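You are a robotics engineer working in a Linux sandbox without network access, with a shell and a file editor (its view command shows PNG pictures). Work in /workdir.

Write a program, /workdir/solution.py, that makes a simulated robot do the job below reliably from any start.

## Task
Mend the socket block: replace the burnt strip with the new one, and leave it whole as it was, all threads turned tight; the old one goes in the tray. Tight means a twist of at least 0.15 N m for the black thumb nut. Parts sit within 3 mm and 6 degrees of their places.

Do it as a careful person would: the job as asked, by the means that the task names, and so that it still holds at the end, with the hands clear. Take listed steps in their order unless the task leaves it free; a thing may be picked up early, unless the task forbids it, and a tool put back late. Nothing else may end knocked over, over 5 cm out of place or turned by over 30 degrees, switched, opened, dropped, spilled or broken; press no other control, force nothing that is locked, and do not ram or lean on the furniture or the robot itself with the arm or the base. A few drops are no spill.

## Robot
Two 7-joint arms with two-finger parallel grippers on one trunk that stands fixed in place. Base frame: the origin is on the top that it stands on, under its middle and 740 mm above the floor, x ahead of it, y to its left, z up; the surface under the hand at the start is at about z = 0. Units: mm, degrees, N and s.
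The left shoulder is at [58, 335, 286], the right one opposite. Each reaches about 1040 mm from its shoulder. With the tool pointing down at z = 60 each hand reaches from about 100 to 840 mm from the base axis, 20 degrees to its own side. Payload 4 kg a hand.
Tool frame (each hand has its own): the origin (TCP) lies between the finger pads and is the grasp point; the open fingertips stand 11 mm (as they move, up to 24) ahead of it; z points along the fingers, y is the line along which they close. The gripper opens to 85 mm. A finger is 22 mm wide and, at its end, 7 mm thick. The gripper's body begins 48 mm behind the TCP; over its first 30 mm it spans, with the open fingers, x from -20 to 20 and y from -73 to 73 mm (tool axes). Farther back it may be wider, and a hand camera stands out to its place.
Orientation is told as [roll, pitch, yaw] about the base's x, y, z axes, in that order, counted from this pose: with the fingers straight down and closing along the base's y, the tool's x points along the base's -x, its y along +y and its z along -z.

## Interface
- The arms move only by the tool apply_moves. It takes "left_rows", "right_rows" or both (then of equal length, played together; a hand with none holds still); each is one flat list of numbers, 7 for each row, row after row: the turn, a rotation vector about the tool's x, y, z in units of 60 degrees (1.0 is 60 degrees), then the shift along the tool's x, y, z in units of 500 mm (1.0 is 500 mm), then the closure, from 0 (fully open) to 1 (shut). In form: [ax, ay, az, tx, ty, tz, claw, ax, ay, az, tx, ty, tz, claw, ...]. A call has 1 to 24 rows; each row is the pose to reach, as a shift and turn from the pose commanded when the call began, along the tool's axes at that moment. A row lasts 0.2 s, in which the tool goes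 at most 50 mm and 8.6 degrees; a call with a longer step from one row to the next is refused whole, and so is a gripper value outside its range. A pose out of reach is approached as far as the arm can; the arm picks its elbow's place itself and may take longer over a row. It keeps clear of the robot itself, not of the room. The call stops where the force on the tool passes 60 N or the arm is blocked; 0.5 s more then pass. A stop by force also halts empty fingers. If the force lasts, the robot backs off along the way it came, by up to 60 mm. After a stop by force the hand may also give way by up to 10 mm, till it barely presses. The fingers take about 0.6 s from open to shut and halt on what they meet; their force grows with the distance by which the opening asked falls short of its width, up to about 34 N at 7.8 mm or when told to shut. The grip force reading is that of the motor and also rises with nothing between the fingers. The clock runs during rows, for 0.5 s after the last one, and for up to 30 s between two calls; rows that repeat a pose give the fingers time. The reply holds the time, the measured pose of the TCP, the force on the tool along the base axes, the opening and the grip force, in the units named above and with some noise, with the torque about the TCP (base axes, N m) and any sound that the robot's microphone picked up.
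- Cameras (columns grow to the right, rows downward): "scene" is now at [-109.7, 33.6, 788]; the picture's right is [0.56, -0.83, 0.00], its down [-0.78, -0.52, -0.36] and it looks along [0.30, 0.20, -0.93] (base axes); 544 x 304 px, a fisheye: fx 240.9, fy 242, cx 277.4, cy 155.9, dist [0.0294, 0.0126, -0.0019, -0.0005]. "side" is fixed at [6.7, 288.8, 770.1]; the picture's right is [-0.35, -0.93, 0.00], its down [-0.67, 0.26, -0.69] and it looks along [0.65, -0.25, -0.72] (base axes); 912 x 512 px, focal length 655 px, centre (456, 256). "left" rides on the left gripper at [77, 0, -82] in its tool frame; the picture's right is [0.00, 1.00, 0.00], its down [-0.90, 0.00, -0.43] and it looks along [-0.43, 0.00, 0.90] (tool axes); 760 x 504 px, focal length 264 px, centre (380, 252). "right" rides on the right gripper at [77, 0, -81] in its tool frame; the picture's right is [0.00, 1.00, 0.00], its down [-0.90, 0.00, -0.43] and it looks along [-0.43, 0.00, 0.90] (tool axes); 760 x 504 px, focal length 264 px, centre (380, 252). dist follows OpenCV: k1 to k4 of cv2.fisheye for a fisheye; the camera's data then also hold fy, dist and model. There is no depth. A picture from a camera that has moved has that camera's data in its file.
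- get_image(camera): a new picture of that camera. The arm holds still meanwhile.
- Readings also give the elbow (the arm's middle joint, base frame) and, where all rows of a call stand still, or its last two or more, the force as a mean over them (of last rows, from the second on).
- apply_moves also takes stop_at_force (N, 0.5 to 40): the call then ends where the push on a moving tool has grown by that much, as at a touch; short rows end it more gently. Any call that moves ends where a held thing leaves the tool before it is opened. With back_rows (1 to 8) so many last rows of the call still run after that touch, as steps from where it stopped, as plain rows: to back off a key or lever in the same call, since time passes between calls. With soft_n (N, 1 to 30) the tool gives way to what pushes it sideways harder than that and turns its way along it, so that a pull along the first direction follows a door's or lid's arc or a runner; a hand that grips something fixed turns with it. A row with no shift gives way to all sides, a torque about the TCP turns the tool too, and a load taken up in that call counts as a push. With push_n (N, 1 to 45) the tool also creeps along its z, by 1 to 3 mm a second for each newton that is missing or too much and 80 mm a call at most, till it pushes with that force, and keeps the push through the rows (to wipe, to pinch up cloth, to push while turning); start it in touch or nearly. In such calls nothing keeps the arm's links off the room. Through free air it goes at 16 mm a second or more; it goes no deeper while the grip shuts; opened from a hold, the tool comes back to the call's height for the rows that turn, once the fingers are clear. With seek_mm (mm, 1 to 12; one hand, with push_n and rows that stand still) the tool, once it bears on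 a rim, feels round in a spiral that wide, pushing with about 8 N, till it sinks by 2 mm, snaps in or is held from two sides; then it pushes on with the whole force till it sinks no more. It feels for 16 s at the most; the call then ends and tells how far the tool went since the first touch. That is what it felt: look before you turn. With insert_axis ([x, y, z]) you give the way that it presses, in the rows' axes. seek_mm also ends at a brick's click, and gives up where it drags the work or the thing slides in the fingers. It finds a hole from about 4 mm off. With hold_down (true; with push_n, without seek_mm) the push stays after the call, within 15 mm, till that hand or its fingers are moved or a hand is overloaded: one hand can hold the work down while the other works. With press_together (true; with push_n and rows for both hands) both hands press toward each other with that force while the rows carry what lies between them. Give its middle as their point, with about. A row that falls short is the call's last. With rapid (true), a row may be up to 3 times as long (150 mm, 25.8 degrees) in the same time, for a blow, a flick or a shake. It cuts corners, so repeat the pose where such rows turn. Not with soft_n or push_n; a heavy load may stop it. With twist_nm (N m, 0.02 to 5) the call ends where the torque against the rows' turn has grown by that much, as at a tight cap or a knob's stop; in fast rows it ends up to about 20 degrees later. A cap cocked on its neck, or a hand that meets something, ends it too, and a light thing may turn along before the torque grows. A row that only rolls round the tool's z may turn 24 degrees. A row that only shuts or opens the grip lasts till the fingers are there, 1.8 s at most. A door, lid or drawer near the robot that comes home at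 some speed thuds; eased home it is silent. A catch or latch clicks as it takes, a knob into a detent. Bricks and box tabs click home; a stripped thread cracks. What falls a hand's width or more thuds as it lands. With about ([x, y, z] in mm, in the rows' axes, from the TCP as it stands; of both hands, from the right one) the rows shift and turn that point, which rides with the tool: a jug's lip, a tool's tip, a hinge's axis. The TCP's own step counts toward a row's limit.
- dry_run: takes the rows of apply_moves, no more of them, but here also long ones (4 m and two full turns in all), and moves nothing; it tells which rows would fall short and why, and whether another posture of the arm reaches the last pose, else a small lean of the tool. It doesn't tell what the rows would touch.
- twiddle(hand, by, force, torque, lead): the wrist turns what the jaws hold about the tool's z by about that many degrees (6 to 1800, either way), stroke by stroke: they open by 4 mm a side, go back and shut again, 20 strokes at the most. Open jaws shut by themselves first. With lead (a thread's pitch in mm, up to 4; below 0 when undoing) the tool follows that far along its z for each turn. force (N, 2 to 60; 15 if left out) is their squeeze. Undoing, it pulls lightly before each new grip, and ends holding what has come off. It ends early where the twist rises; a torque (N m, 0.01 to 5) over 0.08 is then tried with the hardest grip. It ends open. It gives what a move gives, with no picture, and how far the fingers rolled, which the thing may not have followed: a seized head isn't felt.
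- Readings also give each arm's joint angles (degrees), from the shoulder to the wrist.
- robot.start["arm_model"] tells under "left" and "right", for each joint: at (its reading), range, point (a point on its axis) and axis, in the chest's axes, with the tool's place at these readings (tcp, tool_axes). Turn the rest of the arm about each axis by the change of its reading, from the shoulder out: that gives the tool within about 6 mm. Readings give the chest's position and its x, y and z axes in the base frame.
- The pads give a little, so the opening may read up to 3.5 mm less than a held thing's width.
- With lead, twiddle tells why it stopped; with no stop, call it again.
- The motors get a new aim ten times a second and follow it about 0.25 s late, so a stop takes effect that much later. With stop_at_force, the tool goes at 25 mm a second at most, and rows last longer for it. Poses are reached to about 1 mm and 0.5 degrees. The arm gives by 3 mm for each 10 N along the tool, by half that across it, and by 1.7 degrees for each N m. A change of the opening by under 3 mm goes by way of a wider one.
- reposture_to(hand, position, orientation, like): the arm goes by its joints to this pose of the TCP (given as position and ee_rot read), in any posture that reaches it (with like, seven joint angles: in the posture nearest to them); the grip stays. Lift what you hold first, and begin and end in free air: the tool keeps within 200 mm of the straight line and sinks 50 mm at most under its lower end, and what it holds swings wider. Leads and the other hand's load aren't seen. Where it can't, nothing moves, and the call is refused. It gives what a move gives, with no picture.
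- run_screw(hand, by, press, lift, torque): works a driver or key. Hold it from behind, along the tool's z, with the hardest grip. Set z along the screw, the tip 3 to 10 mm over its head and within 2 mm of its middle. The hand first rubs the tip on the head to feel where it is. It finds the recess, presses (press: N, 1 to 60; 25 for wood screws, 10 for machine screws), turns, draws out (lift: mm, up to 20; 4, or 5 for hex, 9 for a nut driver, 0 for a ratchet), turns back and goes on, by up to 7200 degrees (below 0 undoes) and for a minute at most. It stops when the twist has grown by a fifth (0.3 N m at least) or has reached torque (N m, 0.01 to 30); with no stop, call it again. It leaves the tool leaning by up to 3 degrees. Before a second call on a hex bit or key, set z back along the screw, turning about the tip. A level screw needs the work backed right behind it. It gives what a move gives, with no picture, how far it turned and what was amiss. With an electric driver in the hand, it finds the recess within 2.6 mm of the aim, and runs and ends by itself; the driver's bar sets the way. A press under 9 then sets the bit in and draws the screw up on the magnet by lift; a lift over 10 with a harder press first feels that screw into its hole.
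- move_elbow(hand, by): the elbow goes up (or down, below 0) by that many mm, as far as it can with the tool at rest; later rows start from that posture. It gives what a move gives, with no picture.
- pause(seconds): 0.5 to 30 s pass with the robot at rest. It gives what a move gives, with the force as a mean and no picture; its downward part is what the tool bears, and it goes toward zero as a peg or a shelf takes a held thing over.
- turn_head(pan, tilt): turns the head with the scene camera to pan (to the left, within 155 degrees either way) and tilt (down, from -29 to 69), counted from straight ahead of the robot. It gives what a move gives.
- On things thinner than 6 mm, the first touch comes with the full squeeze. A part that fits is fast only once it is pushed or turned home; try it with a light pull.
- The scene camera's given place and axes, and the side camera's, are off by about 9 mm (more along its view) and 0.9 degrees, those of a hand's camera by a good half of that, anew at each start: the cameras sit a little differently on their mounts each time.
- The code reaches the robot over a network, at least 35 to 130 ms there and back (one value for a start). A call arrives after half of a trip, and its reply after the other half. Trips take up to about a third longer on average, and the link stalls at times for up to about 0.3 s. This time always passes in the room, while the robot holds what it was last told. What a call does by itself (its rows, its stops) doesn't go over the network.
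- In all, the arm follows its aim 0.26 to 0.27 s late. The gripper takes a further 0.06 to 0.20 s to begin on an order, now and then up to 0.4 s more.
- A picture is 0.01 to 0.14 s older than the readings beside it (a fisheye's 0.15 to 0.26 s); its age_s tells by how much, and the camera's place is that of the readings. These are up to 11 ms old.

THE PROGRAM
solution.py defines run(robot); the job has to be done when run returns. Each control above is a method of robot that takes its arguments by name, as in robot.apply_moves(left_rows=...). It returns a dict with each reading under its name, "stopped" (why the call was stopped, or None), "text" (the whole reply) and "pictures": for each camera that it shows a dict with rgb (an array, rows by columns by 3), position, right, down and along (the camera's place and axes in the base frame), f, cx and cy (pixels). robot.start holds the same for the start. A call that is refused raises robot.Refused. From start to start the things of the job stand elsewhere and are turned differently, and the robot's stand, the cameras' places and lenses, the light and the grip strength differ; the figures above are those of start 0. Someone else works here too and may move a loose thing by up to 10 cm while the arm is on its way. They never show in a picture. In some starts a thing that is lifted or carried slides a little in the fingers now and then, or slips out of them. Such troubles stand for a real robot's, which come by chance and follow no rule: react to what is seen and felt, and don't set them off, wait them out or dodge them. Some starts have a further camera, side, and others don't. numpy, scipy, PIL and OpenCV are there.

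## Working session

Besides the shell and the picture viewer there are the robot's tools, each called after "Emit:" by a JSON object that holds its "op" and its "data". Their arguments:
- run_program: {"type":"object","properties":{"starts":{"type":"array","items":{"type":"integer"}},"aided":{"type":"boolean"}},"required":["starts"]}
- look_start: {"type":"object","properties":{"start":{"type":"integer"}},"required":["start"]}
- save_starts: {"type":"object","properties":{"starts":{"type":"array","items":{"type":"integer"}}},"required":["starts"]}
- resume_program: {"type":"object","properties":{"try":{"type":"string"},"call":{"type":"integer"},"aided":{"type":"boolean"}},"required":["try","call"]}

Start 0 reads:
t: 0.0
left_position: [481.7, 251.6, 274.1]
left_ee_rot: [0.0, 0.0, 0.0]
left_wrist_force: [0.9, 0.0, -0.3]
left_wrist_torque: [0.01, 0.0, -0.01]
left_gripper_width: 85.2
left_finger_force: 0.0
left_joint angles: [-18.1, 23.4, -41.3, 89.6, 15.9, 73.0, 154.5]
left_elbow: [214.7, 387.5, 673.0]
right_position: [444.7, -116.7, 332.2]
right_ee_rot: [0.0, 0.0, 0.0]
right_wrist_force: [0.8, -0.8, 0.5]
right_wrist_torque: [0.01, 0.02, 0.01]
right_gripper_width: 85.1
right_finger_force: 0.0
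right_joint angles: [9.3, 20.3, -28.7, 79.6, 9.7, 82.5, 142.2]
right_elbow: [201.8, -314.2, 681.8]
chest position: [0.1, -0.1, 285.9]
chest axes: [[1.0, 0.0, 0.0], [0.0, 1.0, 0.0], [0.0, 0.0, 1.0]]
head pan, tilt: [33.7, 68.8]
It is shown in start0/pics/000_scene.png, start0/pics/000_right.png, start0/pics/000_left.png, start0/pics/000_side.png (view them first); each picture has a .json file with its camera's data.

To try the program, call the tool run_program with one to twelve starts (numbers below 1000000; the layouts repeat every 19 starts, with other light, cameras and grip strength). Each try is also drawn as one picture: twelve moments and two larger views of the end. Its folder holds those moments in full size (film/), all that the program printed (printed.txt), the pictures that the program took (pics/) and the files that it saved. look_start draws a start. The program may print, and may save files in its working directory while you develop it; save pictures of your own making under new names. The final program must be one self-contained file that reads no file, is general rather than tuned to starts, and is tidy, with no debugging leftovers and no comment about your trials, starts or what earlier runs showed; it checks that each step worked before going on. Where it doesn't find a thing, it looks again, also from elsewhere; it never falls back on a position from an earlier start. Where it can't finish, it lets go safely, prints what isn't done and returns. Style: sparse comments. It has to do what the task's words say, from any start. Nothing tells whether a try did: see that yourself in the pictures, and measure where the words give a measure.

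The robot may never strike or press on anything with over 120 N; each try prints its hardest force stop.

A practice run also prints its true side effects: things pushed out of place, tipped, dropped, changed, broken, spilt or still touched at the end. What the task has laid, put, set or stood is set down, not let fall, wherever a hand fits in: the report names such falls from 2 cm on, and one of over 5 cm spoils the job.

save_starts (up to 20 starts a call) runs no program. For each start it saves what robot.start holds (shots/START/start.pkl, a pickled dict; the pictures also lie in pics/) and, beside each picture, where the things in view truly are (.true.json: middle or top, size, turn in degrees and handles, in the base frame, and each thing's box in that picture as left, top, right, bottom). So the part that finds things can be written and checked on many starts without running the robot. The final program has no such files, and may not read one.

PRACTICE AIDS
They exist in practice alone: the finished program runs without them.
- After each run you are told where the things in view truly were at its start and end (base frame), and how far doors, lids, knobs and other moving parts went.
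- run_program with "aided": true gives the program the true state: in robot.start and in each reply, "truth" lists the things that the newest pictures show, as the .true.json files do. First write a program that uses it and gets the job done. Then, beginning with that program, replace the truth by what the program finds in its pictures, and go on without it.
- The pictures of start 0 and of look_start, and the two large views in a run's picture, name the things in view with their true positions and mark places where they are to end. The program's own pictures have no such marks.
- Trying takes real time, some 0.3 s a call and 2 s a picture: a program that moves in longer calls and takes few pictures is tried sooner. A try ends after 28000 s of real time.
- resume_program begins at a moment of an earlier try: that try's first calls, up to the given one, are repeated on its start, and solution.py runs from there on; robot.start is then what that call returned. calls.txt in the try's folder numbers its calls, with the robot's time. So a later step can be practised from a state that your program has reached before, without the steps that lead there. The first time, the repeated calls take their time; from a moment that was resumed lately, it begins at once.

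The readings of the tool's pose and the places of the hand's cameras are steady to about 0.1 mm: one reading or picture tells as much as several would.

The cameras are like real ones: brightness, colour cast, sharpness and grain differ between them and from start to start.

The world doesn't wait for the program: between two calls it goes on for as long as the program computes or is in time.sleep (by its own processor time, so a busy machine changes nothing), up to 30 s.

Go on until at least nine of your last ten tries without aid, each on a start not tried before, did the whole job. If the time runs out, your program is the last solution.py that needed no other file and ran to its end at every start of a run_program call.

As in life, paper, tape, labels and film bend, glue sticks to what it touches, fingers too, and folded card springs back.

```bash
cd /workdir; ls -laR . | head -50; cat start0/pics/*.json; nproc; free -g; python3 -V; pip list 2>/dev/null
```

```text
.:
total 16
drwxr-xr-x  4 agent agent 4096 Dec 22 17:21 .
drwxr-xr-x 22 root  root  4096 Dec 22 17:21 ..
drwxr-xr-x  2 agent agent 4096 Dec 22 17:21 pics
drwxr-xr-x  3 agent agent 4096 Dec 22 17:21 start0

./pics:
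total 8
drwxr-xr-x 2 agent agent 4096 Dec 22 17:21 .
drwxr-xr-x 4 agent agent 4096 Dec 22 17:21 ..

./start0:
total 12
drwxr-xr-x 3 agent agent 4096 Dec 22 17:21 .
drwxr-xr-x 4 agent agent 4096 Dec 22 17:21 ..
drwxr-xr-x 2 agent agent 4096 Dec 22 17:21 pics

./start0/pics:
total 1640
drwxr-xr-x 2 agent agent   4096 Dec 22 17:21 .
drwxr-xr-x 3 agent agent   4096 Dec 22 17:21 ..
-rw-r--r-- 1 agent agent    192 Jan  1  1970 000_left.json
-rw-r--r-- 1 agent agent 415713 Jan  1  1970 000_left.png
-rw-r--r-- 1 agent agent    193 Jan  1  1970 000_right.json
-rw-r--r-- 1 agent agent 436217 Jan  1  1970 000_right.png
-rw-r--r-- 1 agent agent    271 Jan  1  1970 000_scene.json
-rw-r--r-- 1 agent agent 224333 Jan  1  1970 000_scene.png
-rw-r--r-- 1 agent agent    194 Jan  1  1970 000_side.json
-rw-r--r-- 1 agent agent 570763 Jan  1  1970 000_side.png
{"position": [405.4, 252.3, 356.2], "right": [-0.0005, 1.0, 0.0001], "down": [0.9035, 0.0004, 0.4285], "along": [0.4285, 0.0004, -0.9035], "f": 264.5, "cx": 380.0, "cy": 252.0, "age_s": 0.036}{"position": [366.5, -115.7, 413.4], "right": [-0.0003, 1.0, 0.0003], "down": [0.9035, 0.0002, 0.4286], "along": [0.4286, 0.0004, -0.9035], "f": 264.5, "cx": 380.0, "cy": 252.0, "age_s": 0.032}{"position": [-109.7, 33.6, 788.0], "right": [0.5551, -0.8318, 0.0], "down": [-0.7752, -0.5174, -0.3624], "along": [0.3014, 0.2012, -0.932], "f": 240.9, "cx": 277.4, "cy": 155.9, "fy": 242.0, "dist": [0.0294, 0.0126, -0.0019, -0.0005], "model": "fisheye", "age_s": 0.223}{"position": [6.7, 288.8, 770.1], "right": [-0.3548, -0.9349, 0.0], "down": [-0.6742, 0.2559, -0.6928], "along": [0.6477, -0.2458, -0.7211], "f": 655.1, "cx": 456.0, "cy": 256.0, "age_s": 0.064}2
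               total        used        free      shared  buff/cache   available
Mem:               3           0           3           0           0           3
Swap:              0           0           0
Python 3.13.15
```

View /workdir/start0/pics/000_scene.png

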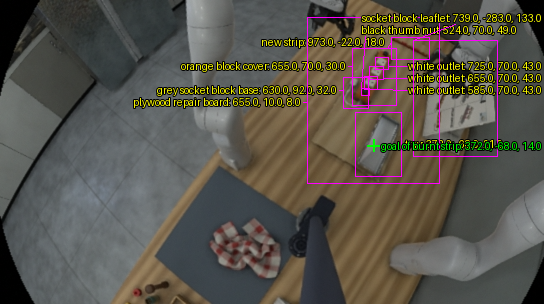

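View /workdir/start0/pics/000_right.png

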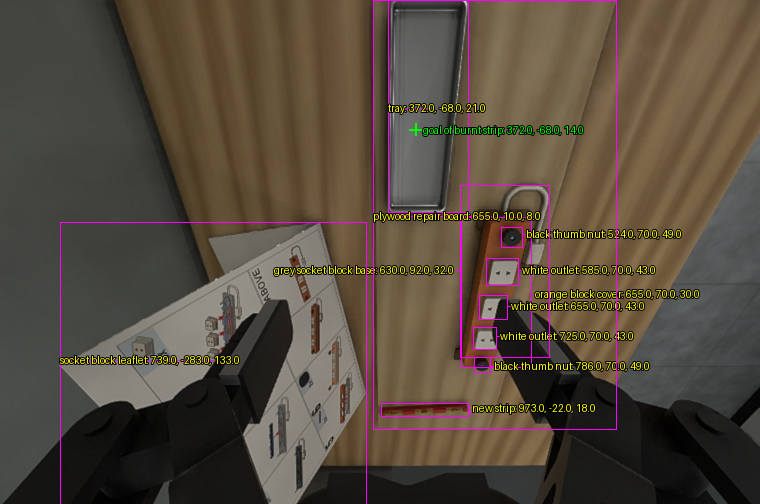

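View /workdir/start0/pics/000_left.png

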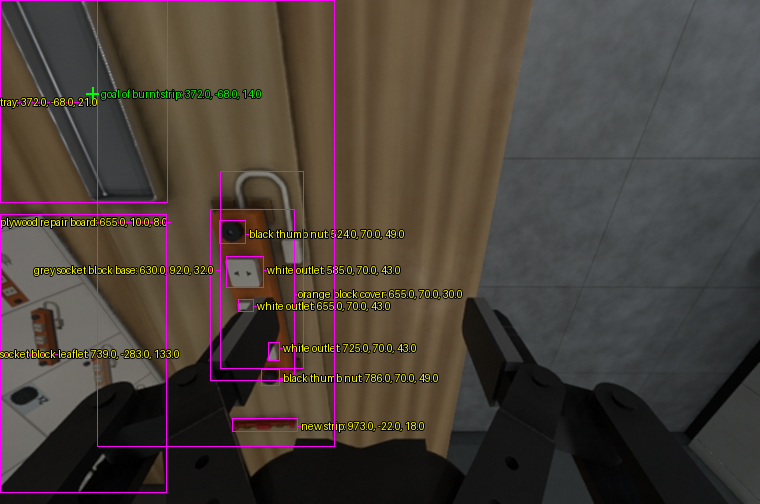

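View /workdir/start0/pics/000_side.png

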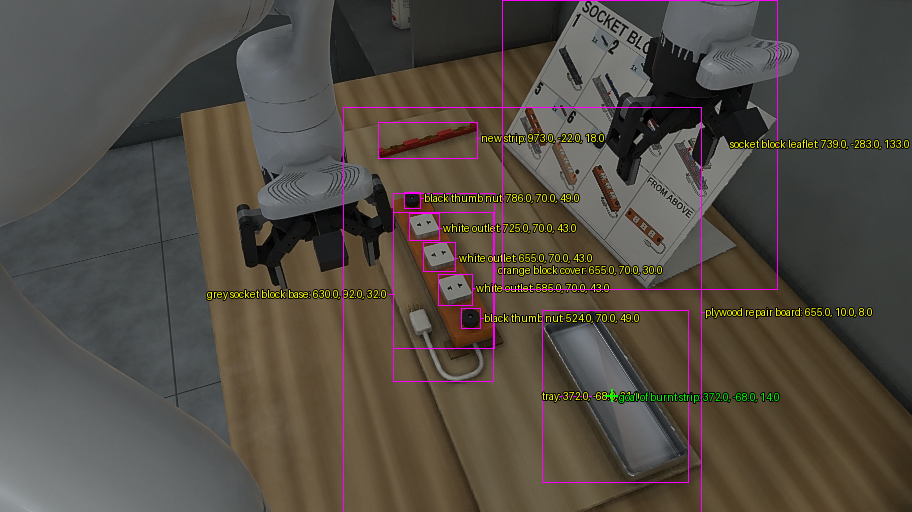

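Emit:
{"op": "save_starts", "data": {"starts": [0,1,2,3,4,5,6,7,8,9,10,11,12,13,14,15,16,17,18]}}

```text
shots/0: start.pkl, pics/000_scene.true.json, pics/000_right.true.json, pics/000_left.true.json, pics/000_side.true.json
shots/1: start.pkl, pics/000_scene.true.json, pics/000_right.true.json, pics/000_left.true.json, pics/000_side.true.json
shots/2: start.pkl, pics/000_scene.true.json, pics/000_right.true.json, pics/000_left.true.json, pics/000_side.true.json
shots/3: start.pkl, pics/000_scene.true.json, pics/000_right.true.json, pics/000_left.true.json, pics/000_side.true.json
shots/4: start.pkl, pics/000_scene.true.json, pics/000_right.true.json, pics/000_left.true.json, pics/000_side.true.json
shots/5: start.pkl, pics/000_scene.true.json, pics/000_right.true.json, pics/000_left.true.json, pics/000_side.true.json
shots/6: start.pkl, pics/000_scene.true.json, pics/000_right.true.json, pics/000_left.true.json, pics/000_side.true.json
shots/7: start.pkl, pics/000_scene.true.json, pics/000_right.true.json, pics/000_left.true.json, pics/000_side.true.json
shots/8: start.pkl, pics/000_scene.true.json, pics/000_right.true.json, pics/000_left.true.json, pics/000_side.true.json
shots/9: start.pkl, pics/000_scene.true.json, pics/000_right.true.json, pics/000_left.true.json, pics/000_side.true.json
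shots/10: start.pkl, pics/000_scene.true.json, pics/000_right.true.json, pics/000_left.true.json, pics/000_side.true.json
shots/11: start.pkl, pics/000_scene.true.json, pics/000_right.true.json, pics/000_left.true.json, pics/000_side.true.json
shots/12: start.pkl, pics/000_scene.true.json, pics/000_right.true.json, pics/000_left.true.json, pics/000_side.true.json
shots/13: start.pkl, pics/000_scene.true.json, pics/000_right.true.json, pics/000_left.true.json, pics/000_side.true.json
shots/14: start.pkl, pics/000_scene.true.json, pics/000_right.true.json, pics/000_left.true.json, pics/000_side.true.json
shots/15: start.pkl, pics/000_scene.true.json, pics/000_right.true.json, pics/000_left.true.json, pics/000_side.true.json
shots/16: start.pkl, pics/000_scene.true.json, pics/000_right.true.json, pics/000_left.true.json, pics/000_side.true.json
shots/17: start.pkl, pics/000_scene.true.json, pics/000_right.true.json, pics/000_left.true.json, pics/000_side.true.json
shots/18: start.pkl, pics/000_scene.true.json, pics/000_right.true.json, pics/000_left.true.json, pics/000_side.true.json
```

```bash
cd /workdir; ls shots/0/pics shots/1/pics; cat shots/0/pics/000_right.true.json; echo; python3 -c "
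import pickle
s=pickle.load(open('shots/0/start.pkl','rb'))
for k,v in s.items():
    if k=='pictures':
        for c,p in v.items(): print(c,{a:(b.shape if a=='rgb' else b) for a,b in p.items()})
    else: print(k,repr(v))
"; python3 -c "
import cv2,scipy,numpy,PIL;print(cv2.__version__,scipy.__version__,numpy.__version__,PIL.__version__)"; python3 -c "import matplotlib"
```

```text
shots/0/pics:
000_left.json
000_left.png
000_left.true.json
000_right.json
000_right.png
000_right.true.json
000_scene.json
000_scene.png
000_scene.true.json
000_side.json
000_side.png
000_side.true.json

shots/1/pics:
000_left.json
000_left.png
000_left.true.json
000_right.json
000_right.png
000_right.true.json
000_scene.json
000_scene.png
000_scene.true.json
000_side.json
000_side.png
000_side.true.json
{"time_s": 0.0, "things": [{"name": "new strip", "centre": [973.0, -22.0, 18.0], "size": [200.0, 12.0, 15.0], "yaw": 95.0, "tilt": 0, "foot_top_z": [10.0, 25.0], "box": [381, 403, 468, 416]}, {"name": "orange block cover", "centre": [655.0, 70.0, 30.0], "size": [300.0, 58.0, 24.0], "yaw": 180.0, "tilt": 0, "foot_top_z": [18.0, 42.0], "box": [461, 217, 531, 367]}, {"name": "white outlet", "centre": [725.0, 70.0, 43.0], "size": [50.0, 46.0, 18.0], "yaw": 180.0, "tilt": 0, "foot_top_z": [34.0, 52.0], "box": [473, 327, 496, 349]}, {"name": "white outlet", "centre": [655.0, 70.0, 43.0], "size": [50.0, 46.0, 18.0], "yaw": 180.0, "tilt": 0, "foot_top_z": [34.0, 52.0], "box": [479, 295, 507, 319]}, {"name": "white outlet", "centre": [585.0, 70.0, 43.0], "size": [50.0, 46.0, 18.0], "yaw": 180.0, "tilt": 0, "foot_top_z": [34.0, 52.0], "box": [486, 258, 518, 285]}, {"name": "black thumb nut", "centre": [786.0, 70.0, 49.0], "size": [26.0, 26.0, 15.0], "yaw": -180.0, "tilt": 0, "foot_top_z": [42.0, 57.0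], "box": [474, 357, 490, 372]}, {"name": "black thumb nut", "centre": [524.0, 70.0, 49.0], "size": [26.0, 26.0, 15.0], "yaw": -180.0, "tilt": 0, "foot_top_z": [42.0, 57.0], "box": [501, 227, 522, 247]}, {"name": "tray", "top": [372.0, -68.0, 14.0], "size": [232.0, 78.0], "yaw": 0.0}, {"name": "tray", "centre": [372.0, -68.0, 21.0], "size": [240.0, 85.0, 22.0], "yaw": -180.0, "tilt": 0, "foot_top_z": [10.0, 32.0], "box": [388, 0, 468, 212]}, {"name": "grey socket block base", "centre": [630.0, 92.0, 32.0], "size": [350.0, 101.0, 45.0], "yaw": 180.0, "tilt": 0, "foot_top_z": [9.0, 54.0], "box": [460, 185, 549, 357]}, {"name": "plywood repair board", "centre": [655.0, 10.0, 8.0], "size": [820.0, 280.0, 16.0], "yaw": -180.0, "tilt": 0, "foot_top_z": [0.0, 16.0], "box": [373, 0, 616, 429]}, {"name": "socket block leaflet", "centre": [739.0, -283.0, 133.0], "size": [420.0, 193.0, 265.0], "yaw": -171.0, "tilt": 0, "foot_top_z": [0.0, 265.0], "box": [60, 222, 366, 504]}]}
stopped None
text 't: 0.0\nleft_position: [481.7, 251.6, 274.1]\nleft_ee_rot: [0.0, 0.0, 0.0]\nleft_wrist_force: [0.9, 0.0, -0.3]\nleft_wrist_torque: [0.01, 0.0, -0.01]\nleft_gripper_width: 85.2\nleft_finger_force: 0.0\nleft_joint angles: [-18.1, 23.4, -41.3, 89.6, 15.9, 73.0, 154.5]\nleft_elbow: [214.7, 387.5, 673.0]\nright_position: [444.7, -116.7, 332.2]\nright_ee_rot: [0.0, 0.0, 0.0]\nright_wrist_force: [0.8, -0.8, 0.5]\nright_wrist_torque: [0.01, 0.02, 0.01]\nright_gripper_width: 85.1\nright_finger_force: 0.0\nright_joint angles: [9.3, 20.3, -28.7, 79.6, 9.7, 82.5, 142.2]\nright_elbow: [201.8, -314.2, 681.8]\nchest position: [0.1, -0.1, 285.9]\nchest axes: [[1.0, 0.0, 0.0], [0.0, 1.0, 0.0], [0.0, 0.0, 1.0]]\nhead pan, tilt: [33.7, 68.8]'
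t 0.0
left_position [481.7, 251.6, 274.1]
left_ee_rot [0.0, 0.0, 0.0]
left_wrist_force [0.9, 0.0, -0.3]
left_wrist_torque [0.01, 0.0, -0.01]
left_gripper_width 85.2
left_finger_force 0.0
left_joint angles [-18.1, 23.4, -41.3, 89.6, 15.9, 73.0, 154.5]
left_elbow [214.7, 387.5, 673.0]
right_position [444.7, -116.7, 332.2]
right_ee_rot [0.0, 0.0, 0.0]
right_wrist_force [0.8, -0.8, 0.5]
right_wrist_torque [0.01, 0.02, 0.01]
right_gripper_width 85.1
right_finger_force 0.0
right_joint angles [9.3, 20.3, -28.7, 79.6, 9.7, 82.5, 142.2]
right_elbow [201.8, -314.2, 681.8]
chest position [0.1, -0.1, 285.9]
chest axes [[1.0, 0.0, 0.0], [0.0, 1.0, 0.0], [0.0, 0.0, 1.0]]
head pan, tilt [33.7, 68.8]
scene {'position': array([-109.7,   33.6,  788. ]), 'right': array([ 0.5551, -0.8318,  0.    ]), 'down': array([-0.7752, -0.5174, -0.3624]), 'along': array([ 0.3014,  0.2012, -0.932 ]), 'f': 240.9, 'cx': 277.4, 'cy': 155.9, 'fy': 242.0, 'dist': array([ 0.0294,  0.0126, -0.0019, -0.0005]), 'model': 'fisheye', 'age_s': 0.223, 'rgb': (304, 544, 3)}
right {'position': array([ 366.5, -115.7,  413.4]), 'right': array([-3.e-04,  1.e+00,  3.e-04]), 'down': array([9.035e-01, 2.000e-04, 4.286e-01]), 'along': array([ 4.286e-01,  4.000e-04, -9.035e-01]), 'f': 264.5, 'cx': 380.0, 'cy': 252.0, 'age_s': 0.032, 'rgb': (504, 760, 3)}
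left {'position': array([405.4, 252.3, 356.2]), 'right': array([-5.e-04,  1.e+00,  1.e-04]), 'down': array([9.035e-01, 4.000e-04, 4.285e-01]), 'along': array([ 4.285e-01,  4.000e-04, -9.035e-01]), 'f': 264.5, 'cx': 380.0, 'cy': 252.0, 'age_s': 0.036, 'rgb': (504, 760, 3)}
side {'position': array([  6.7, 288.8, 770.1]), 'right': array([-0.3548, -0.9349,  0.    ]), 'down': array([-0.6742,  0.2559, -0.6928]), 'along': array([ 0.6477, -0.2458, -0.7211]), 'f': 655.1, 'cx': 456.0, 'cy': 256.0, 'age_s': 0.064, 'rgb': (512, 912, 3)}
arm_model {'left': {'at': [-18.06, 23.36, -41.26, 89.64, 15.87, 73.01, 154.46], 'range': [[-175.0, 175.0], [-126.0, 126.0], [-175.0, 175.0], [2.0, 145.0], [-175.0, 175.0], [-117.0, 117.0], [-175.0, 175.0]], 'point': [[60.0, 330.0, -128.3], [58.3, 335.1, 0.0], [135.7, 367.0, 193.2], [212.8, 387.1, 388.0], [390.5, 295.5, 328.7], [481.8, 251.6, 297.7], [481.7, 251.5, 130.3]], 'axis': [[0.0, 0.0, -1.0], [-0.31, 0.9507, 0.0], [0.377, 0.1229, 0.918], [0.3425, 0.9024, -0.2615], [0.8629, -0.4123, -0.2923], [0.4311, 0.9023, 0.0], [0.0, 0.0, -1.0]], 'slides': [False, False, False, False, False, False, False], 'tcp': [481.7, 251.5, -11.8], 'tool_axes': [[-1.0, -0.0001, 0.0], [-0.0001, 1.0, 0.0], [0.0, 0.0, -1.0]]}, 'right': {'at': [9.32, 20.32, -28.72, 79.56, 9.69, 82.54, 142.22], 'range': [[-175.0, 175.0], [-126.0, 126.0], [-175.0, 175.0], [2.0, 145.0], [-175.0, 175.0], [-117.0, 117.0], [-175.0, 175.0]], 'point': [[60.0, -330.0, -128.3], [60.9, -335.3, 0.0], [134.0, -329.8, 197.3], [202.3, -312.9, 395.7], [361.9, -181.2, 369.7], [444.8, -116.8, 356.0], [444.8, -116.6, 188.6]], 'axis': [[0.0, 0.0, 1.0], [-0.1619, 0.9868, 0.0], [-0.3426, -0.0562, -0.9378], [-0.5866, 0.7925, 0.1668], [-0.7837, -0.6074, 0.1296], [-0.6126, 0.7904, -0.0001], [-0.0003, -0.0001, 1.0]],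 'slides': [False, False, False, False, False, False, False], 'tcp': [444.8, -116.6, 46.5], 'tool_axes': [[-1.0, 0.0, -0.0003], [0.0, 1.0, 0.0001], [0.0003, 0.0001, -1.0]]}}
4.12.0 1.16.1 2.3.5 12.3.0Traceback (most recent call last):
  File "<string>", line 1, in <module>
    import matplotlib
ModuleNotFoundError: No module named 'matplotlib'
```

```bash
cd /workdir; cat > tools_layout.py <<'E'
import json,glob,pickle
for s in range(19):
    seen={}
    for f in glob.glob(f'shots/{s}/pics/*.true.json'):
        for t in json.load(open(f))['things']:
            if 'centre' in t: seen[(t['name'],tuple(t['centre']))]=t
    st=pickle.load(open(f'shots/{s}/start.pkl','rb'))
    print('==',s,list(st['pictures']),st['left_position'],st['right_position'],st['chest position'],st['head pan, tilt'],st['left_ee_rot'])
    for (n,c),t in sorted(seen.items()):
        print('   ',n,c,t['size'],t['yaw'],t['foot_top_z'])
E
python3 tools_layout.py
```

```text
== 0 ['scene', 'right', 'left', 'side'] [481.7, 251.6, 274.1] [444.7, -116.7, 332.2] [0.1, -0.1, 285.9] [33.7, 68.8] [0.0, 0.0, 0.0]
    black thumb nut (524.0, 70.0, 49.0) [26.0, 26.0, 15.0] -180.0 [42.0, 57.0]
    black thumb nut (786.0, 70.0, 49.0) [26.0, 26.0, 15.0] -180.0 [42.0, 57.0]
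    grey socket block base (630.0, 92.0, 32.0) [350.0, 101.0, 45.0] 180.0 [9.0, 54.0]
    new strip (973.0, -22.0, 18.0) [200.0, 12.0, 15.0] 95.0 [10.0, 25.0]
    orange block cover (655.0, 70.0, 30.0) [300.0, 58.0, 24.0] 180.0 [18.0, 42.0]
    plywood repair board (655.0, 10.0, 8.0) [820.0, 280.0, 16.0] -180.0 [0.0, 16.0]
    socket block leaflet (739.0, -283.0, 133.0) [420.0, 193.0, 265.0] -171.0 [0.0, 265.0]
    tray (372.0, -68.0, 21.0) [240.0, 85.0, 22.0] -180.0 [10.0, 32.0]
    white outlet (585.0, 70.0, 43.0) [50.0, 46.0, 18.0] 180.0 [34.0, 52.0]
    white outlet (655.0, 70.0, 43.0) [50.0, 46.0, 18.0] 180.0 [34.0, 52.0]
    white outlet (725.0, 70.0, 43.0) [50.0, 46.0, 18.0] 180.0 [34.0, 52.0]
== 1 ['scene', 'right', 'left', 'side'] [410.9, 206.4, 294.4] [436.8, -144.0, 252.2] [-0.0, -0.1, 285.7] [-21.0, 35.2] [0.0, 0.0, 0.0]
    black thumb nut (524.0, 70.0, 49.0) [26.0, 26.0, 15.0] -180.0 [42.0, 57.0]
    black thumb nut (786.0, 70.0, 49.0) [26.0, 26.0, 15.0] -180.0 [42.0, 57.0]
    grey socket block base (630.0, 92.0, 32.0) [350.0, 101.0, 45.0] 180.0 [9.0, 54.0]
    new strip (874.0, -70.0, 18.0) [200.0, 12.0, 15.0] 141.0 [10.0, 25.0]
    orange block cover (655.0, 70.0, 30.0) [300.0, 58.0, 24.0] 180.0 [18.0, 42.0]
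    plywood repair board (655.0, 10.0, 8.0) [820.0, 280.0, 16.0] -180.0 [0.0, 16.0]
    socket block leaflet (661.0, -265.0, 133.0) [420.0, 193.0, 265.0] 177.0 [0.0, 265.0]
    tray (372.0, -68.0, 21.0) [240.0, 85.0, 22.0] -180.0 [10.0, 32.0]
    white outlet (585.0, 70.0, 43.0) [50.0, 46.0, 18.0] 180.0 [34.0, 52.0]
    white outlet (655.0, 70.0, 43.0) [50.0, 46.0, 18.0] 180.0 [34.0, 52.0]
    white outlet (725.0, 70.0, 43.0) [50.0, 46.0, 18.0] 180.0 [34.0, 52.0]
== 2 ['scene', 'right', 'left', 'side'] [501.5, 560.9, 257.2] [370.5, 65.3, 268.9] [-0.1, 0.1, 285.8] [66.9, 59.9] [0.0, 0.0, 0.0]
    black thumb nut (356.0, 385.0, 49.0) [26.0, 26.0, 15.0] -135.0 [42.0, 57.0]
    black thumb nut (542.0, 570.0, 49.0) [26.0, 26.0, 15.0] -135.0 [42.0, 57.0]
    grey socket block base (416.0, 475.0, 32.0) [350.0, 101.0, 45.0] -135.0 [9.0, 54.0]
    new strip (663.0, 572.0, 18.0) [200.0, 12.0, 15.0] 67.0 [10.0, 25.0]
    orange block cover (449.0, 477.0, 30.0) [300.0, 58.0, 24.0] -135.0 [18.0, 42.0]
    plywood repair board (492.0, 435.0, 8.0) [820.0, 280.0, 16.0] -135.0 [0.0, 16.0]
    socket block leaflet (720.0, 252.0, 133.0) [420.0, 193.0, 265.0] -140.0 [0.0, 265.0]
    tray (347.0, 180.0, 21.0) [240.0, 85.0, 22.0] -135.0 [10.0, 32.0]
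    white outlet (400.0, 428.0, 43.0) [50.0, 46.0, 18.0] -135.0 [34.0, 52.0]
    white outlet (449.0, 477.0, 43.0) [50.0, 46.0, 18.0] -135.0 [34.0, 52.0]
    white outlet (499.0, 527.0, 43.0) [50.0, 46.0, 18.0] -135.0 [34.0, 52.0]
== 3 ['scene', 'right', 'left', 'side'] [417.1, 193.5, 326.1] [446.8, -109.0, 266.3] [-0.1, -0.0, 285.8] [9.8, 59.9] [0.0, -0.1, 0.0]
    black thumb nut (424.0, 70.0, 49.0) [26.0, 26.0, 15.0] -180.0 [42.0, 57.0]
    black thumb nut (686.0, 70.0, 49.0) [26.0, 26.0, 15.0] -180.0 [42.0, 57.0]
    grey socket block base (530.0, 92.0, 32.0) [350.0, 101.0, 45.0] 180.0 [9.0, 54.0]
    new strip (865.0, -142.0, 16.0) [200.0, 12.0, 15.0] 119.0 [0.0, 33.0]
    orange block cover (555.0, 70.0, 30.0) [300.0, 58.0, 24.0] 180.0 [18.0, 42.0]
    plywood repair board (555.0, 10.0, 8.0) [820.0, 280.0, 16.0] -180.0 [0.0, 16.0]
    socket block leaflet (541.0, -270.0, 133.0) [420.0, 193.0, 265.0] -173.0 [0.0, 265.0]
    tray (272.0, -68.0, 21.0) [240.0, 85.0, 22.0] -180.0 [10.0, 32.0]
    white outlet (485.0, 70.0, 43.0) [50.0, 46.0, 18.0] 180.0 [34.0, 52.0]
    white outlet (555.0, 70.0, 43.0) [50.0, 46.0, 18.0] 180.0 [34.0, 52.0]
    white outlet (625.0, 70.0, 43.0) [50.0, 46.0, 18.0] 180.0 [34.0, 52.0]
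== 4 ['scene', 'right', 'left', 'side'] [410.8, 206.2, 313.0] [435.7, -147.8, 284.5] [-0.0, -0.1, 285.8] [-27.4, 68.8] [0.0, 0.0, 0.0]
    black thumb nut (524.0, 70.0, 49.0) [26.0, 26.0, 15.0] -180.0 [42.0, 57.0]
    black thumb nut (786.0, 70.0, 49.0) [26.0, 26.0, 15.0] -180.0 [42.0, 57.0]
    grey socket block base (630.0, 92.0, 32.0) [350.0, 101.0, 45.0] 180.0 [9.0, 54.0]
    new strip (872.0, 43.0, 18.0) [200.0, 12.0, 15.0] -78.0 [10.0, 25.0]
    orange block cover (655.0, 70.0, 30.0) [300.0, 58.0, 24.0] 180.0 [18.0, 42.0]
    plywood repair board (655.0, 10.0, 8.0) [820.0, 280.0, 16.0] -180.0 [0.0, 16.0]
    socket block leaflet (567.0, -285.0, 133.0) [420.0, 193.0, 265.0] -175.0 [0.0, 265.0]
    tray (372.0, -68.0, 21.0) [240.0, 85.0, 22.0] -180.0 [10.0, 32.0]
    white outlet (585.0, 70.0, 43.0) [50.0, 46.0, 18.0] 180.0 [34.0, 52.0]
    white outlet (655.0, 70.0, 43.0) [50.0, 46.0, 18.0] 180.0 [34.0, 52.0]
    white outlet (725.0, 70.0, 43.0) [50.0, 46.0, 18.0] 180.0 [34.0, 52.0]
== 5 ['scene', 'right', 'left', 'side'] [413.2, 201.7, 355.1] [445.9, -112.7, 250.9] [0.0, 0.1, 285.8] [33.1, 64.6] [0.0, 0.0, 0.0]
    black thumb nut (524.0, 70.0, 49.0) [26.0, 26.0, 15.0] -180.0 [42.0, 57.0]
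    black thumb nut (786.0, 70.0, 49.0) [26.0, 26.0, 15.0] -180.0 [42.0, 57.0]
    grey socket block base (630.0, 92.0, 32.0) [350.0, 101.0, 45.0] 180.0 [9.0, 54.0]
    new strip (828.0, -73.0, 18.0) [200.0, 12.0, 15.0] 180.0 [10.0, 25.0]
    orange block cover (655.0, 70.0, 30.0) [300.0, 58.0, 24.0] 180.0 [18.0, 42.0]
    plywood repair board (655.0, 10.0, 8.0) [820.0, 280.0, 16.0] -180.0 [0.0, 16.0]
    socket block leaflet (573.0, -285.0, 133.0) [420.0, 193.0, 265.0] -171.0 [0.0, 265.0]
    tray (372.0, -68.0, 21.0) [240.0, 85.0, 22.0] -180.0 [10.0, 32.0]
    white outlet (585.0, 70.0, 43.0) [50.0, 46.0, 18.0] 180.0 [34.0, 52.0]
    white outlet (655.0, 70.0, 43.0) [50.0, 46.0, 18.0] 180.0 [34.0, 52.0]
    white outlet (725.0, 70.0, 43.0) [50.0, 46.0, 18.0] 180.0 [34.0, 52.0]
== 6 ['scene', 'right', 'left', 'side'] [483.6, 248.0, 282.7] [435.0, -148.9, 252.7] [0.0, -0.0, 285.9] [4.8, 33.7] [0.0, 0.0, 0.0]
    black thumb nut (524.0, 70.0, 49.0) [26.0, 26.0, 15.0] -180.0 [42.0, 57.0]
    black thumb nut (786.0, 70.0, 49.0) [26.0, 26.0, 15.0] -180.0 [42.0, 57.0]
    grey socket block base (630.0, 92.0, 32.0) [350.0, 101.0, 45.0] 180.0 [9.0, 54.0]
    new strip (926.0, 37.0, 18.0) [200.0, 12.0, 15.0] -59.0 [10.0, 25.0]
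    orange block cover (655.0, 70.0, 30.0) [300.0, 58.0, 24.0] 180.0 [18.0, 42.0]
    plywood repair board (655.0, 10.0, 8.0) [820.0, 280.0, 16.0] -180.0 [0.0, 16.0]
    socket block leaflet (557.0, -284.0, 133.0) [420.0, 193.0, 265.0] -171.0 [0.0, 265.0]
    tray (564.0, -48.0, 21.0) [240.0, 85.0, 22.0] -15.0 [10.0, 32.0]
    white outlet (585.0, 70.0, 43.0) [50.0, 46.0, 18.0] 180.0 [34.0, 52.0]
    white outlet (655.0, 70.0, 43.0) [50.0, 46.0, 18.0] 180.0 [34.0, 52.0]
    white outlet (725.0, 70.0, 43.0) [50.0, 46.0, 18.0] 180.0 [34.0, 52.0]
== 7 ['scene', 'right', 'left', 'side'] [477.4, 259.8, 255.2] [436.2, -145.5, 299.0] [0.1, -0.1, 285.9] [-13.6, 60.9] [0.0, 0.0, 0.0]
    black thumb nut (424.0, 70.0, 49.0) [26.0, 26.0, 15.0] -180.0 [42.0, 57.0]
    black thumb nut (686.0, 70.0, 49.0) [26.0, 26.0, 15.0] -180.0 [42.0, 57.0]
    grey socket block base (530.0, 92.0, 32.0) [350.0, 101.0, 45.0] 180.0 [9.0, 54.0]
    new strip (807.0, 24.0, 18.0) [200.0, 12.0, 15.0] -123.0 [10.0, 25.0]
    orange block cover (555.0, 70.0, 30.0) [300.0, 58.0, 24.0] 180.0 [18.0, 42.0]
    plywood repair board (555.0, 10.0, 8.0) [820.0, 280.0, 16.0] -180.0 [0.0, 16.0]
    socket block leaflet (564.0, -287.0, 133.0) [420.0, 193.0, 265.0] -178.0 [0.0, 265.0]
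    tray (272.0, -68.0, 21.0) [240.0, 85.0, 22.0] -180.0 [10.0, 32.0]
    white outlet (485.0, 70.0, 43.0) [50.0, 46.0, 18.0] 180.0 [34.0, 52.0]
    white outlet (555.0, 70.0, 43.0) [50.0, 46.0, 18.0] 180.0 [34.0, 52.0]
    white outlet (625.0, 70.0, 43.0) [50.0, 46.0, 18.0] 180.0 [34.0, 52.0]
== 8 ['scene', 'right', 'left', 'side'] [409.9, 209.2, 320.5] [363.3, -97.8, 351.1] [-0.1, 0.0, 285.8] [-17.5, 53.9] [0.0, -0.1, 0.0]
    black thumb nut (524.0, 70.0, 49.0) [26.0, 26.0, 15.0] -180.0 [42.0, 57.0]
    black thumb nut (786.0, 70.0, 49.0) [26.0, 26.0, 15.0] -180.0 [42.0, 57.0]
    grey socket block base (630.0, 92.0, 32.0) [350.0, 101.0, 45.0] 180.0 [9.0, 54.0]
    new strip (1007.0, -61.0, 18.0) [200.0, 12.0, 15.0] 17.0 [10.0, 25.0]
    orange block cover (655.0, 70.0, 30.0) [300.0, 58.0, 24.0] 180.0 [18.0, 42.0]
    plywood repair board (655.0, 10.0, 8.0) [820.0, 280.0, 16.0] -180.0 [0.0, 16.0]
    tray (372.0, -68.0, 21.0) [240.0, 85.0, 22.0] -180.0 [10.0, 32.0]
    white outlet (585.0, 70.0, 43.0) [50.0, 46.0, 18.0] 180.0 [34.0, 52.0]
    white outlet (655.0, 70.0, 43.0) [50.0, 46.0, 18.0] 180.0 [34.0, 52.0]
    white outlet (725.0, 70.0, 43.0) [50.0, 46.0, 18.0] 180.0 [34.0, 52.0]
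== 9 ['scene', 'right', 'left', 'side'] [409.9, 208.2, 347.2] [447.6, -105.2, 281.0] [-0.2, 0.0, 285.7] [-20.2, 58.0] [0.0, 0.0, 0.0]
    black thumb nut (524.0, 70.0, 49.0) [26.0, 26.0, 15.0] -180.0 [42.0, 57.0]
    black thumb nut (786.0, 70.0, 49.0) [26.0, 26.0, 15.0] -180.0 [42.0, 57.0]
    grey socket block base (630.0, 92.0, 32.0) [350.0, 101.0, 45.0] 180.0 [9.0, 54.0]
    new strip (922.0, 30.0, 18.0) [200.0, 12.0, 15.0] 63.0 [10.0, 25.0]
    orange block cover (655.0, 70.0, 30.0) [300.0, 58.0, 24.0] 180.0 [18.0, 42.0]
    plywood repair board (655.0, 10.0, 8.0) [820.0, 280.0, 16.0] -180.0 [0.0, 16.0]
    socket block leaflet (706.0, -291.0, 133.0) [420.0, 193.0, 265.0] 176.0 [0.0, 265.0]
    tray (372.0, -68.0, 21.0) [240.0, 85.0, 22.0] -180.0 [10.0, 32.0]
    white outlet (585.0, 70.0, 43.0) [50.0, 46.0, 18.0] 180.0 [34.0, 52.0]
    white outlet (655.0, 70.0, 43.0) [50.0, 46.0, 18.0] 180.0 [34.0, 52.0]
    white outlet (725.0, 70.0, 43.0) [50.0, 46.0, 18.0] 180.0 [34.0, 52.0]
== 10 ['scene', 'right', 'left', 'side'] [388.5, 246.2, 344.2] [436.3, -145.0, 302.8] [-0.1, 0.1, 285.8] [3.2, 58.2] [0.0, -0.1, 0.0]
    black thumb nut (524.0, 70.0, 49.0) [26.0, 26.0, 15.0] -180.0 [42.0, 57.0]
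    black thumb nut (786.0, 70.0, 49.0) [26.0, 26.0, 15.0] -180.0 [42.0, 57.0]
    grey socket block base (630.0, 92.0, 32.0) [350.0, 101.0, 45.0] 180.0 [9.0, 54.0]
    new strip (935.0, 14.0, 18.0) [200.0, 12.0, 15.0] -9.0 [10.0, 25.0]
    orange block cover (655.0, 70.0, 30.0) [300.0, 58.0, 24.0] 180.0 [18.0, 42.0]
    plywood repair board (655.0, 10.0, 8.0) [820.0, 280.0, 16.0] -180.0 [0.0, 16.0]
    socket block leaflet (729.0, -288.0, 133.0) [420.0, 193.0, 265.0] -173.0 [0.0, 265.0]
    tray (372.0, -68.0, 21.0) [240.0, 85.0, 22.0] -180.0 [10.0, 32.0]
    white outlet (585.0, 70.0, 43.0) [50.0, 46.0, 18.0] 180.0 [34.0, 52.0]
    white outlet (655.0, 70.0, 43.0) [50.0, 46.0, 18.0] 180.0 [34.0, 52.0]
    white outlet (725.0, 70.0, 43.0) [50.0, 46.0, 18.0] 180.0 [34.0, 52.0]
== 11 ['scene', 'right', 'left', 'side'] [424.0, 635.3, 328.8] [452.4, 82.8, 298.1] [0.1, 0.0, 285.8] [20.7, 61.1] [0.0, 0.0, 0.0]
    black thumb nut (321.0, 349.0, 49.0) [26.0, 26.0, 15.0] -135.0 [42.0, 57.0]
    black thumb nut (506.0, 534.0, 49.0) [26.0, 26.0, 15.0] -135.0 [42.0, 57.0]
    grey socket block base (381.0, 439.0, 32.0) [350.0, 101.0, 45.0] -135.0 [9.0, 54.0]
    new strip (562.0, 445.0, 18.0) [200.0, 12.0, 15.0] -167.0 [10.0, 25.0]
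    orange block cover (414.0, 442.0, 30.0) [300.0, 58.0, 24.0] -135.0 [18.0, 42.0]
    plywood repair board (456.0, 399.0, 8.0) [820.0, 280.0, 16.0] -135.0 [0.0, 16.0]
    socket block leaflet (684.0, 203.0, 133.0) [420.0, 193.0, 265.0] -140.0 [0.0, 265.0]
    tray (311.0, 144.0, 21.0) [240.0, 85.0, 22.0] -135.0 [10.0, 32.0]
    white outlet (364.0, 392.0, 43.0) [50.0, 46.0, 18.0] -135.0 [34.0, 52.0]
    white outlet (414.0, 442.0, 43.0) [50.0, 46.0, 18.0] -135.0 [34.0, 52.0]
    white outlet (463.0, 491.0, 43.0) [50.0, 46.0, 18.0] -135.0 [34.0, 52.0]
== 12 ['scene', 'right', 'left', 'side'] [519.8, 318.1, 266.2] [436.3, -145.4, 249.9] [-0.0, -0.0, 285.9] [30.8, 68.8] [0.0, -0.1, 0.0]
    black thumb nut (524.0, 70.0, 49.0) [26.0, 26.0, 15.0] -180.0 [42.0, 57.0]
    black thumb nut (786.0, 70.0, 49.0) [26.0, 26.0, 15.0] -180.0 [42.0, 57.0]
    grey socket block base (630.0, 92.0, 32.0) [350.0, 101.0, 45.0] 180.0 [9.0, 54.0]
    new strip (891.0, 63.0, 18.0) [200.0, 12.0, 15.0] 109.0 [10.0, 25.0]
    orange block cover (655.0, 70.0, 30.0) [300.0, 58.0, 24.0] 180.0 [18.0, 42.0]
    plywood repair board (655.0, 10.0, 8.0) [820.0, 280.0, 16.0] -180.0 [0.0, 16.0]
    socket block leaflet (593.0, -259.0, 133.0) [420.0, 193.0, 265.0] -177.0 [0.0, 265.0]
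    tray (372.0, -68.0, 21.0) [240.0, 85.0, 22.0] -180.0 [10.0, 32.0]
    white outlet (585.0, 70.0, 43.0) [50.0, 46.0, 18.0] 180.0 [34.0, 52.0]
    white outlet (655.0, 70.0, 43.0) [50.0, 46.0, 18.0] 180.0 [34.0, 52.0]
    white outlet (725.0, 70.0, 43.0) [50.0, 46.0, 18.0] 180.0 [34.0, 52.0]
== 13 ['scene', 'right', 'left', 'side'] [474.0, 265.6, 259.2] [441.8, -127.6, 333.0] [0.1, 0.2, 285.7] [33.5, 57.7] [0.0, 0.0, 0.0]
    black thumb nut (524.0, 70.0, 49.0) [26.0, 26.0, 15.0] -180.0 [42.0, 57.0]
    black thumb nut (786.0, 70.0, 49.0) [26.0, 26.0, 15.0] -180.0 [42.0, 57.0]
    grey socket block base (630.0, 92.0, 32.0) [350.0, 101.0, 45.0] 180.0 [9.0, 54.0]
    new strip (997.0, -107.0, 18.0) [200.0, 12.0, 15.0] 117.0 [10.0, 25.0]
    orange block cover (655.0, 70.0, 30.0) [300.0, 58.0, 24.0] 180.0 [18.0, 42.0]
    plywood repair board (655.0, 10.0, 8.0) [820.0, 280.0, 16.0] -180.0 [0.0, 16.0]
    socket block leaflet (652.0, -292.0, 133.0) [420.0, 193.0, 265.0] 176.0 [0.0, 265.0]
    tray (372.0, -68.0, 21.0) [240.0, 85.0, 22.0] -180.0 [10.0, 32.0]
    white outlet (585.0, 70.0, 43.0) [50.0, 46.0, 18.0] 180.0 [34.0, 52.0]
    white outlet (655.0, 70.0, 43.0) [50.0, 46.0, 18.0] 180.0 [34.0, 52.0]
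    white outlet (725.0, 70.0, 43.0) [50.0, 46.0, 18.0] 180.0 [34.0, 52.0]
== 14 ['scene', 'right', 'left', 'side'] [516.0, 301.5, 267.4] [428.0, -168.0, 287.4] [0.1, -0.1, 286.0] [31.6, 65.5] [0.0, 0.0, 0.0]
    black thumb nut (524.0, 70.0, 49.0) [26.0, 26.0, 15.0] -180.0 [42.0, 57.0]
    black thumb nut (786.0, 70.0, 49.0) [26.0, 26.0, 15.0] -180.0 [42.0, 57.0]
    grey socket block base (630.0, 92.0, 32.0) [350.0, 101.0, 45.0] 180.0 [9.0, 54.0]
    new strip (691.0, -98.0, 18.0) [200.0, 12.0, 15.0] 163.0 [10.0, 25.0]
    orange block cover (655.0, 70.0, 30.0) [300.0, 58.0, 24.0] 180.0 [18.0, 42.0]
    plywood repair board (655.0, 10.0, 8.0) [820.0, 280.0, 16.0] -180.0 [0.0, 16.0]
    socket block leaflet (721.0, -279.0, 133.0) [420.0, 193.0, 265.0] -175.0 [0.0, 265.0]
    tray (372.0, -68.0, 21.0) [240.0, 85.0, 22.0] -180.0 [10.0, 32.0]
    white outlet (585.0, 70.0, 43.0) [50.0, 46.0, 18.0] 180.0 [34.0, 52.0]
    white outlet (655.0, 70.0, 43.0) [50.0, 46.0, 18.0] 180.0 [34.0, 52.0]
    white outlet (725.0, 70.0, 43.0) [50.0, 46.0, 18.0] 180.0 [34.0, 52.0]
== 15 ['scene', 'right', 'left', 'side'] [398.3, 230.0, 353.7] [438.0, -139.7, 286.6] [0.1, 0.1, 285.9] [4.7, 59.3] [0.0, 0.0, 0.0]
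    black thumb nut (524.0, 70.0, 49.0) [26.0, 26.0, 15.0] -180.0 [42.0, 57.0]
    black thumb nut (786.0, 70.0, 49.0) [26.0, 26.0, 15.0] -180.0 [42.0, 57.0]
    grey socket block base (630.0, 92.0, 32.0) [350.0, 101.0, 45.0] 180.0 [9.0, 54.0]
    new strip (1006.0, -147.0, 16.0) [200.0, 12.0, 15.0] -131.0 [0.0, 32.0]
    orange block cover (655.0, 70.0, 30.0) [300.0, 58.0, 24.0] 180.0 [18.0, 42.0]
    plywood repair board (655.0, 10.0, 8.0) [820.0, 280.0, 16.0] -180.0 [0.0, 16.0]
    socket block leaflet (673.0, -288.0, 133.0) [420.0, 193.0, 265.0] -174.0 [0.0, 265.0]
    tray (372.0, -68.0, 21.0) [240.0, 85.0, 22.0] -180.0 [10.0, 32.0]
    white outlet (585.0, 70.0, 43.0) [50.0, 46.0, 18.0] 180.0 [34.0, 52.0]
    white outlet (655.0, 70.0, 43.0) [50.0, 46.0, 18.0] 180.0 [34.0, 52.0]
    white outlet (725.0, 70.0, 43.0) [50.0, 46.0, 18.0] 180.0 [34.0, 52.0]
== 16 ['scene', 'right', 'left', 'side'] [423.9, 177.9, 316.8] [426.2, -172.6, 310.2] [-0.2, -0.1, 285.8] [-35.5, 56.4] [0.0, 0.0, 0.0]
    black thumb nut (524.0, 70.0, 49.0) [26.0, 26.0, 15.0] -180.0 [42.0, 57.0]
    black thumb nut (786.0, 70.0, 49.0) [26.0, 26.0, 15.0] -180.0 [42.0, 57.0]
    grey socket block base (630.0, 92.0, 32.0) [350.0, 101.0, 45.0] 180.0 [9.0, 54.0]
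    new strip (993.0, -151.0, 14.0) [200.0, 12.0, 15.0] 161.0 [0.0, 28.0]
    orange block cover (655.0, 70.0, 30.0) [300.0, 58.0, 24.0] 180.0 [18.0, 42.0]
    plywood repair board (655.0, 10.0, 8.0) [820.0, 280.0, 16.0] -180.0 [0.0, 16.0]
    socket block leaflet (584.0, -285.0, 133.0) [420.0, 193.0, 265.0] 174.0 [0.0, 265.0]
    tray (372.0, -68.0, 21.0) [240.0, 85.0, 22.0] -180.0 [10.0, 32.0]
    white outlet (585.0, 70.0, 43.0) [50.0, 46.0, 18.0] 180.0 [34.0, 52.0]
    white outlet (655.0, 70.0, 43.0) [50.0, 46.0, 18.0] 180.0 [34.0, 52.0]
    white outlet (725.0, 70.0, 43.0) [50.0, 46.0, 18.0] 180.0 [34.0, 52.0]
== 17 ['scene', 'right', 'left', 'side'] [403.5, 480.0, 309.1] [373.2, 49.4, 310.3] [0.0, 0.1, 285.8] [9.7, 65.1] [0.0, 0.0, 0.0]
    black thumb nut (356.0, 385.0, 49.0) [26.0, 26.0, 15.0] -135.0 [42.0, 57.0]
    black thumb nut (542.0, 570.0, 49.0) [26.0, 26.0, 15.0] -135.0 [42.0, 57.0]
    grey socket block base (416.0, 475.0, 32.0) [350.0, 101.0, 45.0] -135.0 [9.0, 54.0]
    new strip (738.0, 508.0, 18.0) [200.0, 12.0, 15.0] -139.0 [10.0, 25.0]
    orange block cover (449.0, 477.0, 30.0) [300.0, 58.0, 24.0] -135.0 [18.0, 42.0]
    plywood repair board (492.0, 435.0, 8.0) [820.0, 280.0, 16.0] -135.0 [0.0, 16.0]
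    socket block leaflet (633.0, 152.0, 133.0) [420.0, 193.0, 265.0] -129.0 [0.0, 265.0]
    tray (347.0, 180.0, 21.0) [240.0, 85.0, 22.0] -135.0 [10.0, 32.0]
    white outlet (400.0, 428.0, 43.0) [50.0, 46.0, 18.0] -135.0 [34.0, 52.0]
    white outlet (449.0, 477.0, 43.0) [50.0, 46.0, 18.0] -135.0 [34.0, 52.0]
    white outlet (499.0, 527.0, 43.0) [50.0, 46.0, 18.0] -135.0 [34.0, 52.0]
== 18 ['scene', 'right', 'left', 'side'] [411.4, 429.0, 266.2] [376.1, 8.8, 273.5] [-0.0, -0.1, 285.9] [-1.1, 58.8] [0.0, 0.0, 0.0]
    black thumb nut (321.0, 349.0, 49.0) [26.0, 26.0, 15.0] -135.0 [42.0, 57.0]
    black thumb nut (506.0, 535.0, 49.0) [26.0, 26.0, 15.0] -135.0 [42.0, 57.0]
    grey socket block base (381.0, 439.0, 32.0) [350.0, 101.0, 45.0] -135.0 [9.0, 54.0]
    new strip (526.0, 410.0, 18.0) [200.0, 12.0, 15.0] 78.0 [10.0, 25.0]
    orange block cover (414.0, 442.0, 30.0) [300.0, 58.0, 24.0] -135.0 [18.0, 42.0]
    plywood repair board (456.0, 400.0, 8.0) [820.0, 280.0, 16.0] -135.0 [0.0, 16.0]
    socket block leaflet (614.0, 140.0, 133.0) [420.0, 193.0, 265.0] -132.0 [0.0, 265.0]
    tray (311.0, 144.0, 21.0) [240.0, 85.0, 22.0] -135.0 [10.0, 32.0]
    white outlet (364.0, 392.0, 43.0) [50.0, 46.0, 18.0] -135.0 [34.0, 52.0]
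    white outlet (414.0, 442.0, 43.0) [50.0, 46.0, 18.0] -135.0 [34.0, 52.0]
    white outlet (463.0, 491.0, 43.0) [50.0, 46.0, 18.0] -135.0 [34.0, 52.0]
```

```bash
cd /workdir; python3 - <<'E'
from PIL import Image
for part,rng in enumerate([range(0,6),range(6,12),range(12,19)]):
    W=Image.new('RGB',(608*3,341*3 if part==2 else 341*2))
    for i,s in enumerate(rng):
        im=Image.open(f'shots/{s}/pics/000_side.png').resize((608,341))
        W.paste(im,((i%3)*608,(i//3)*341))
    W.save(f'pics/side_{part}.png')
E
```

```text
(no output)
```

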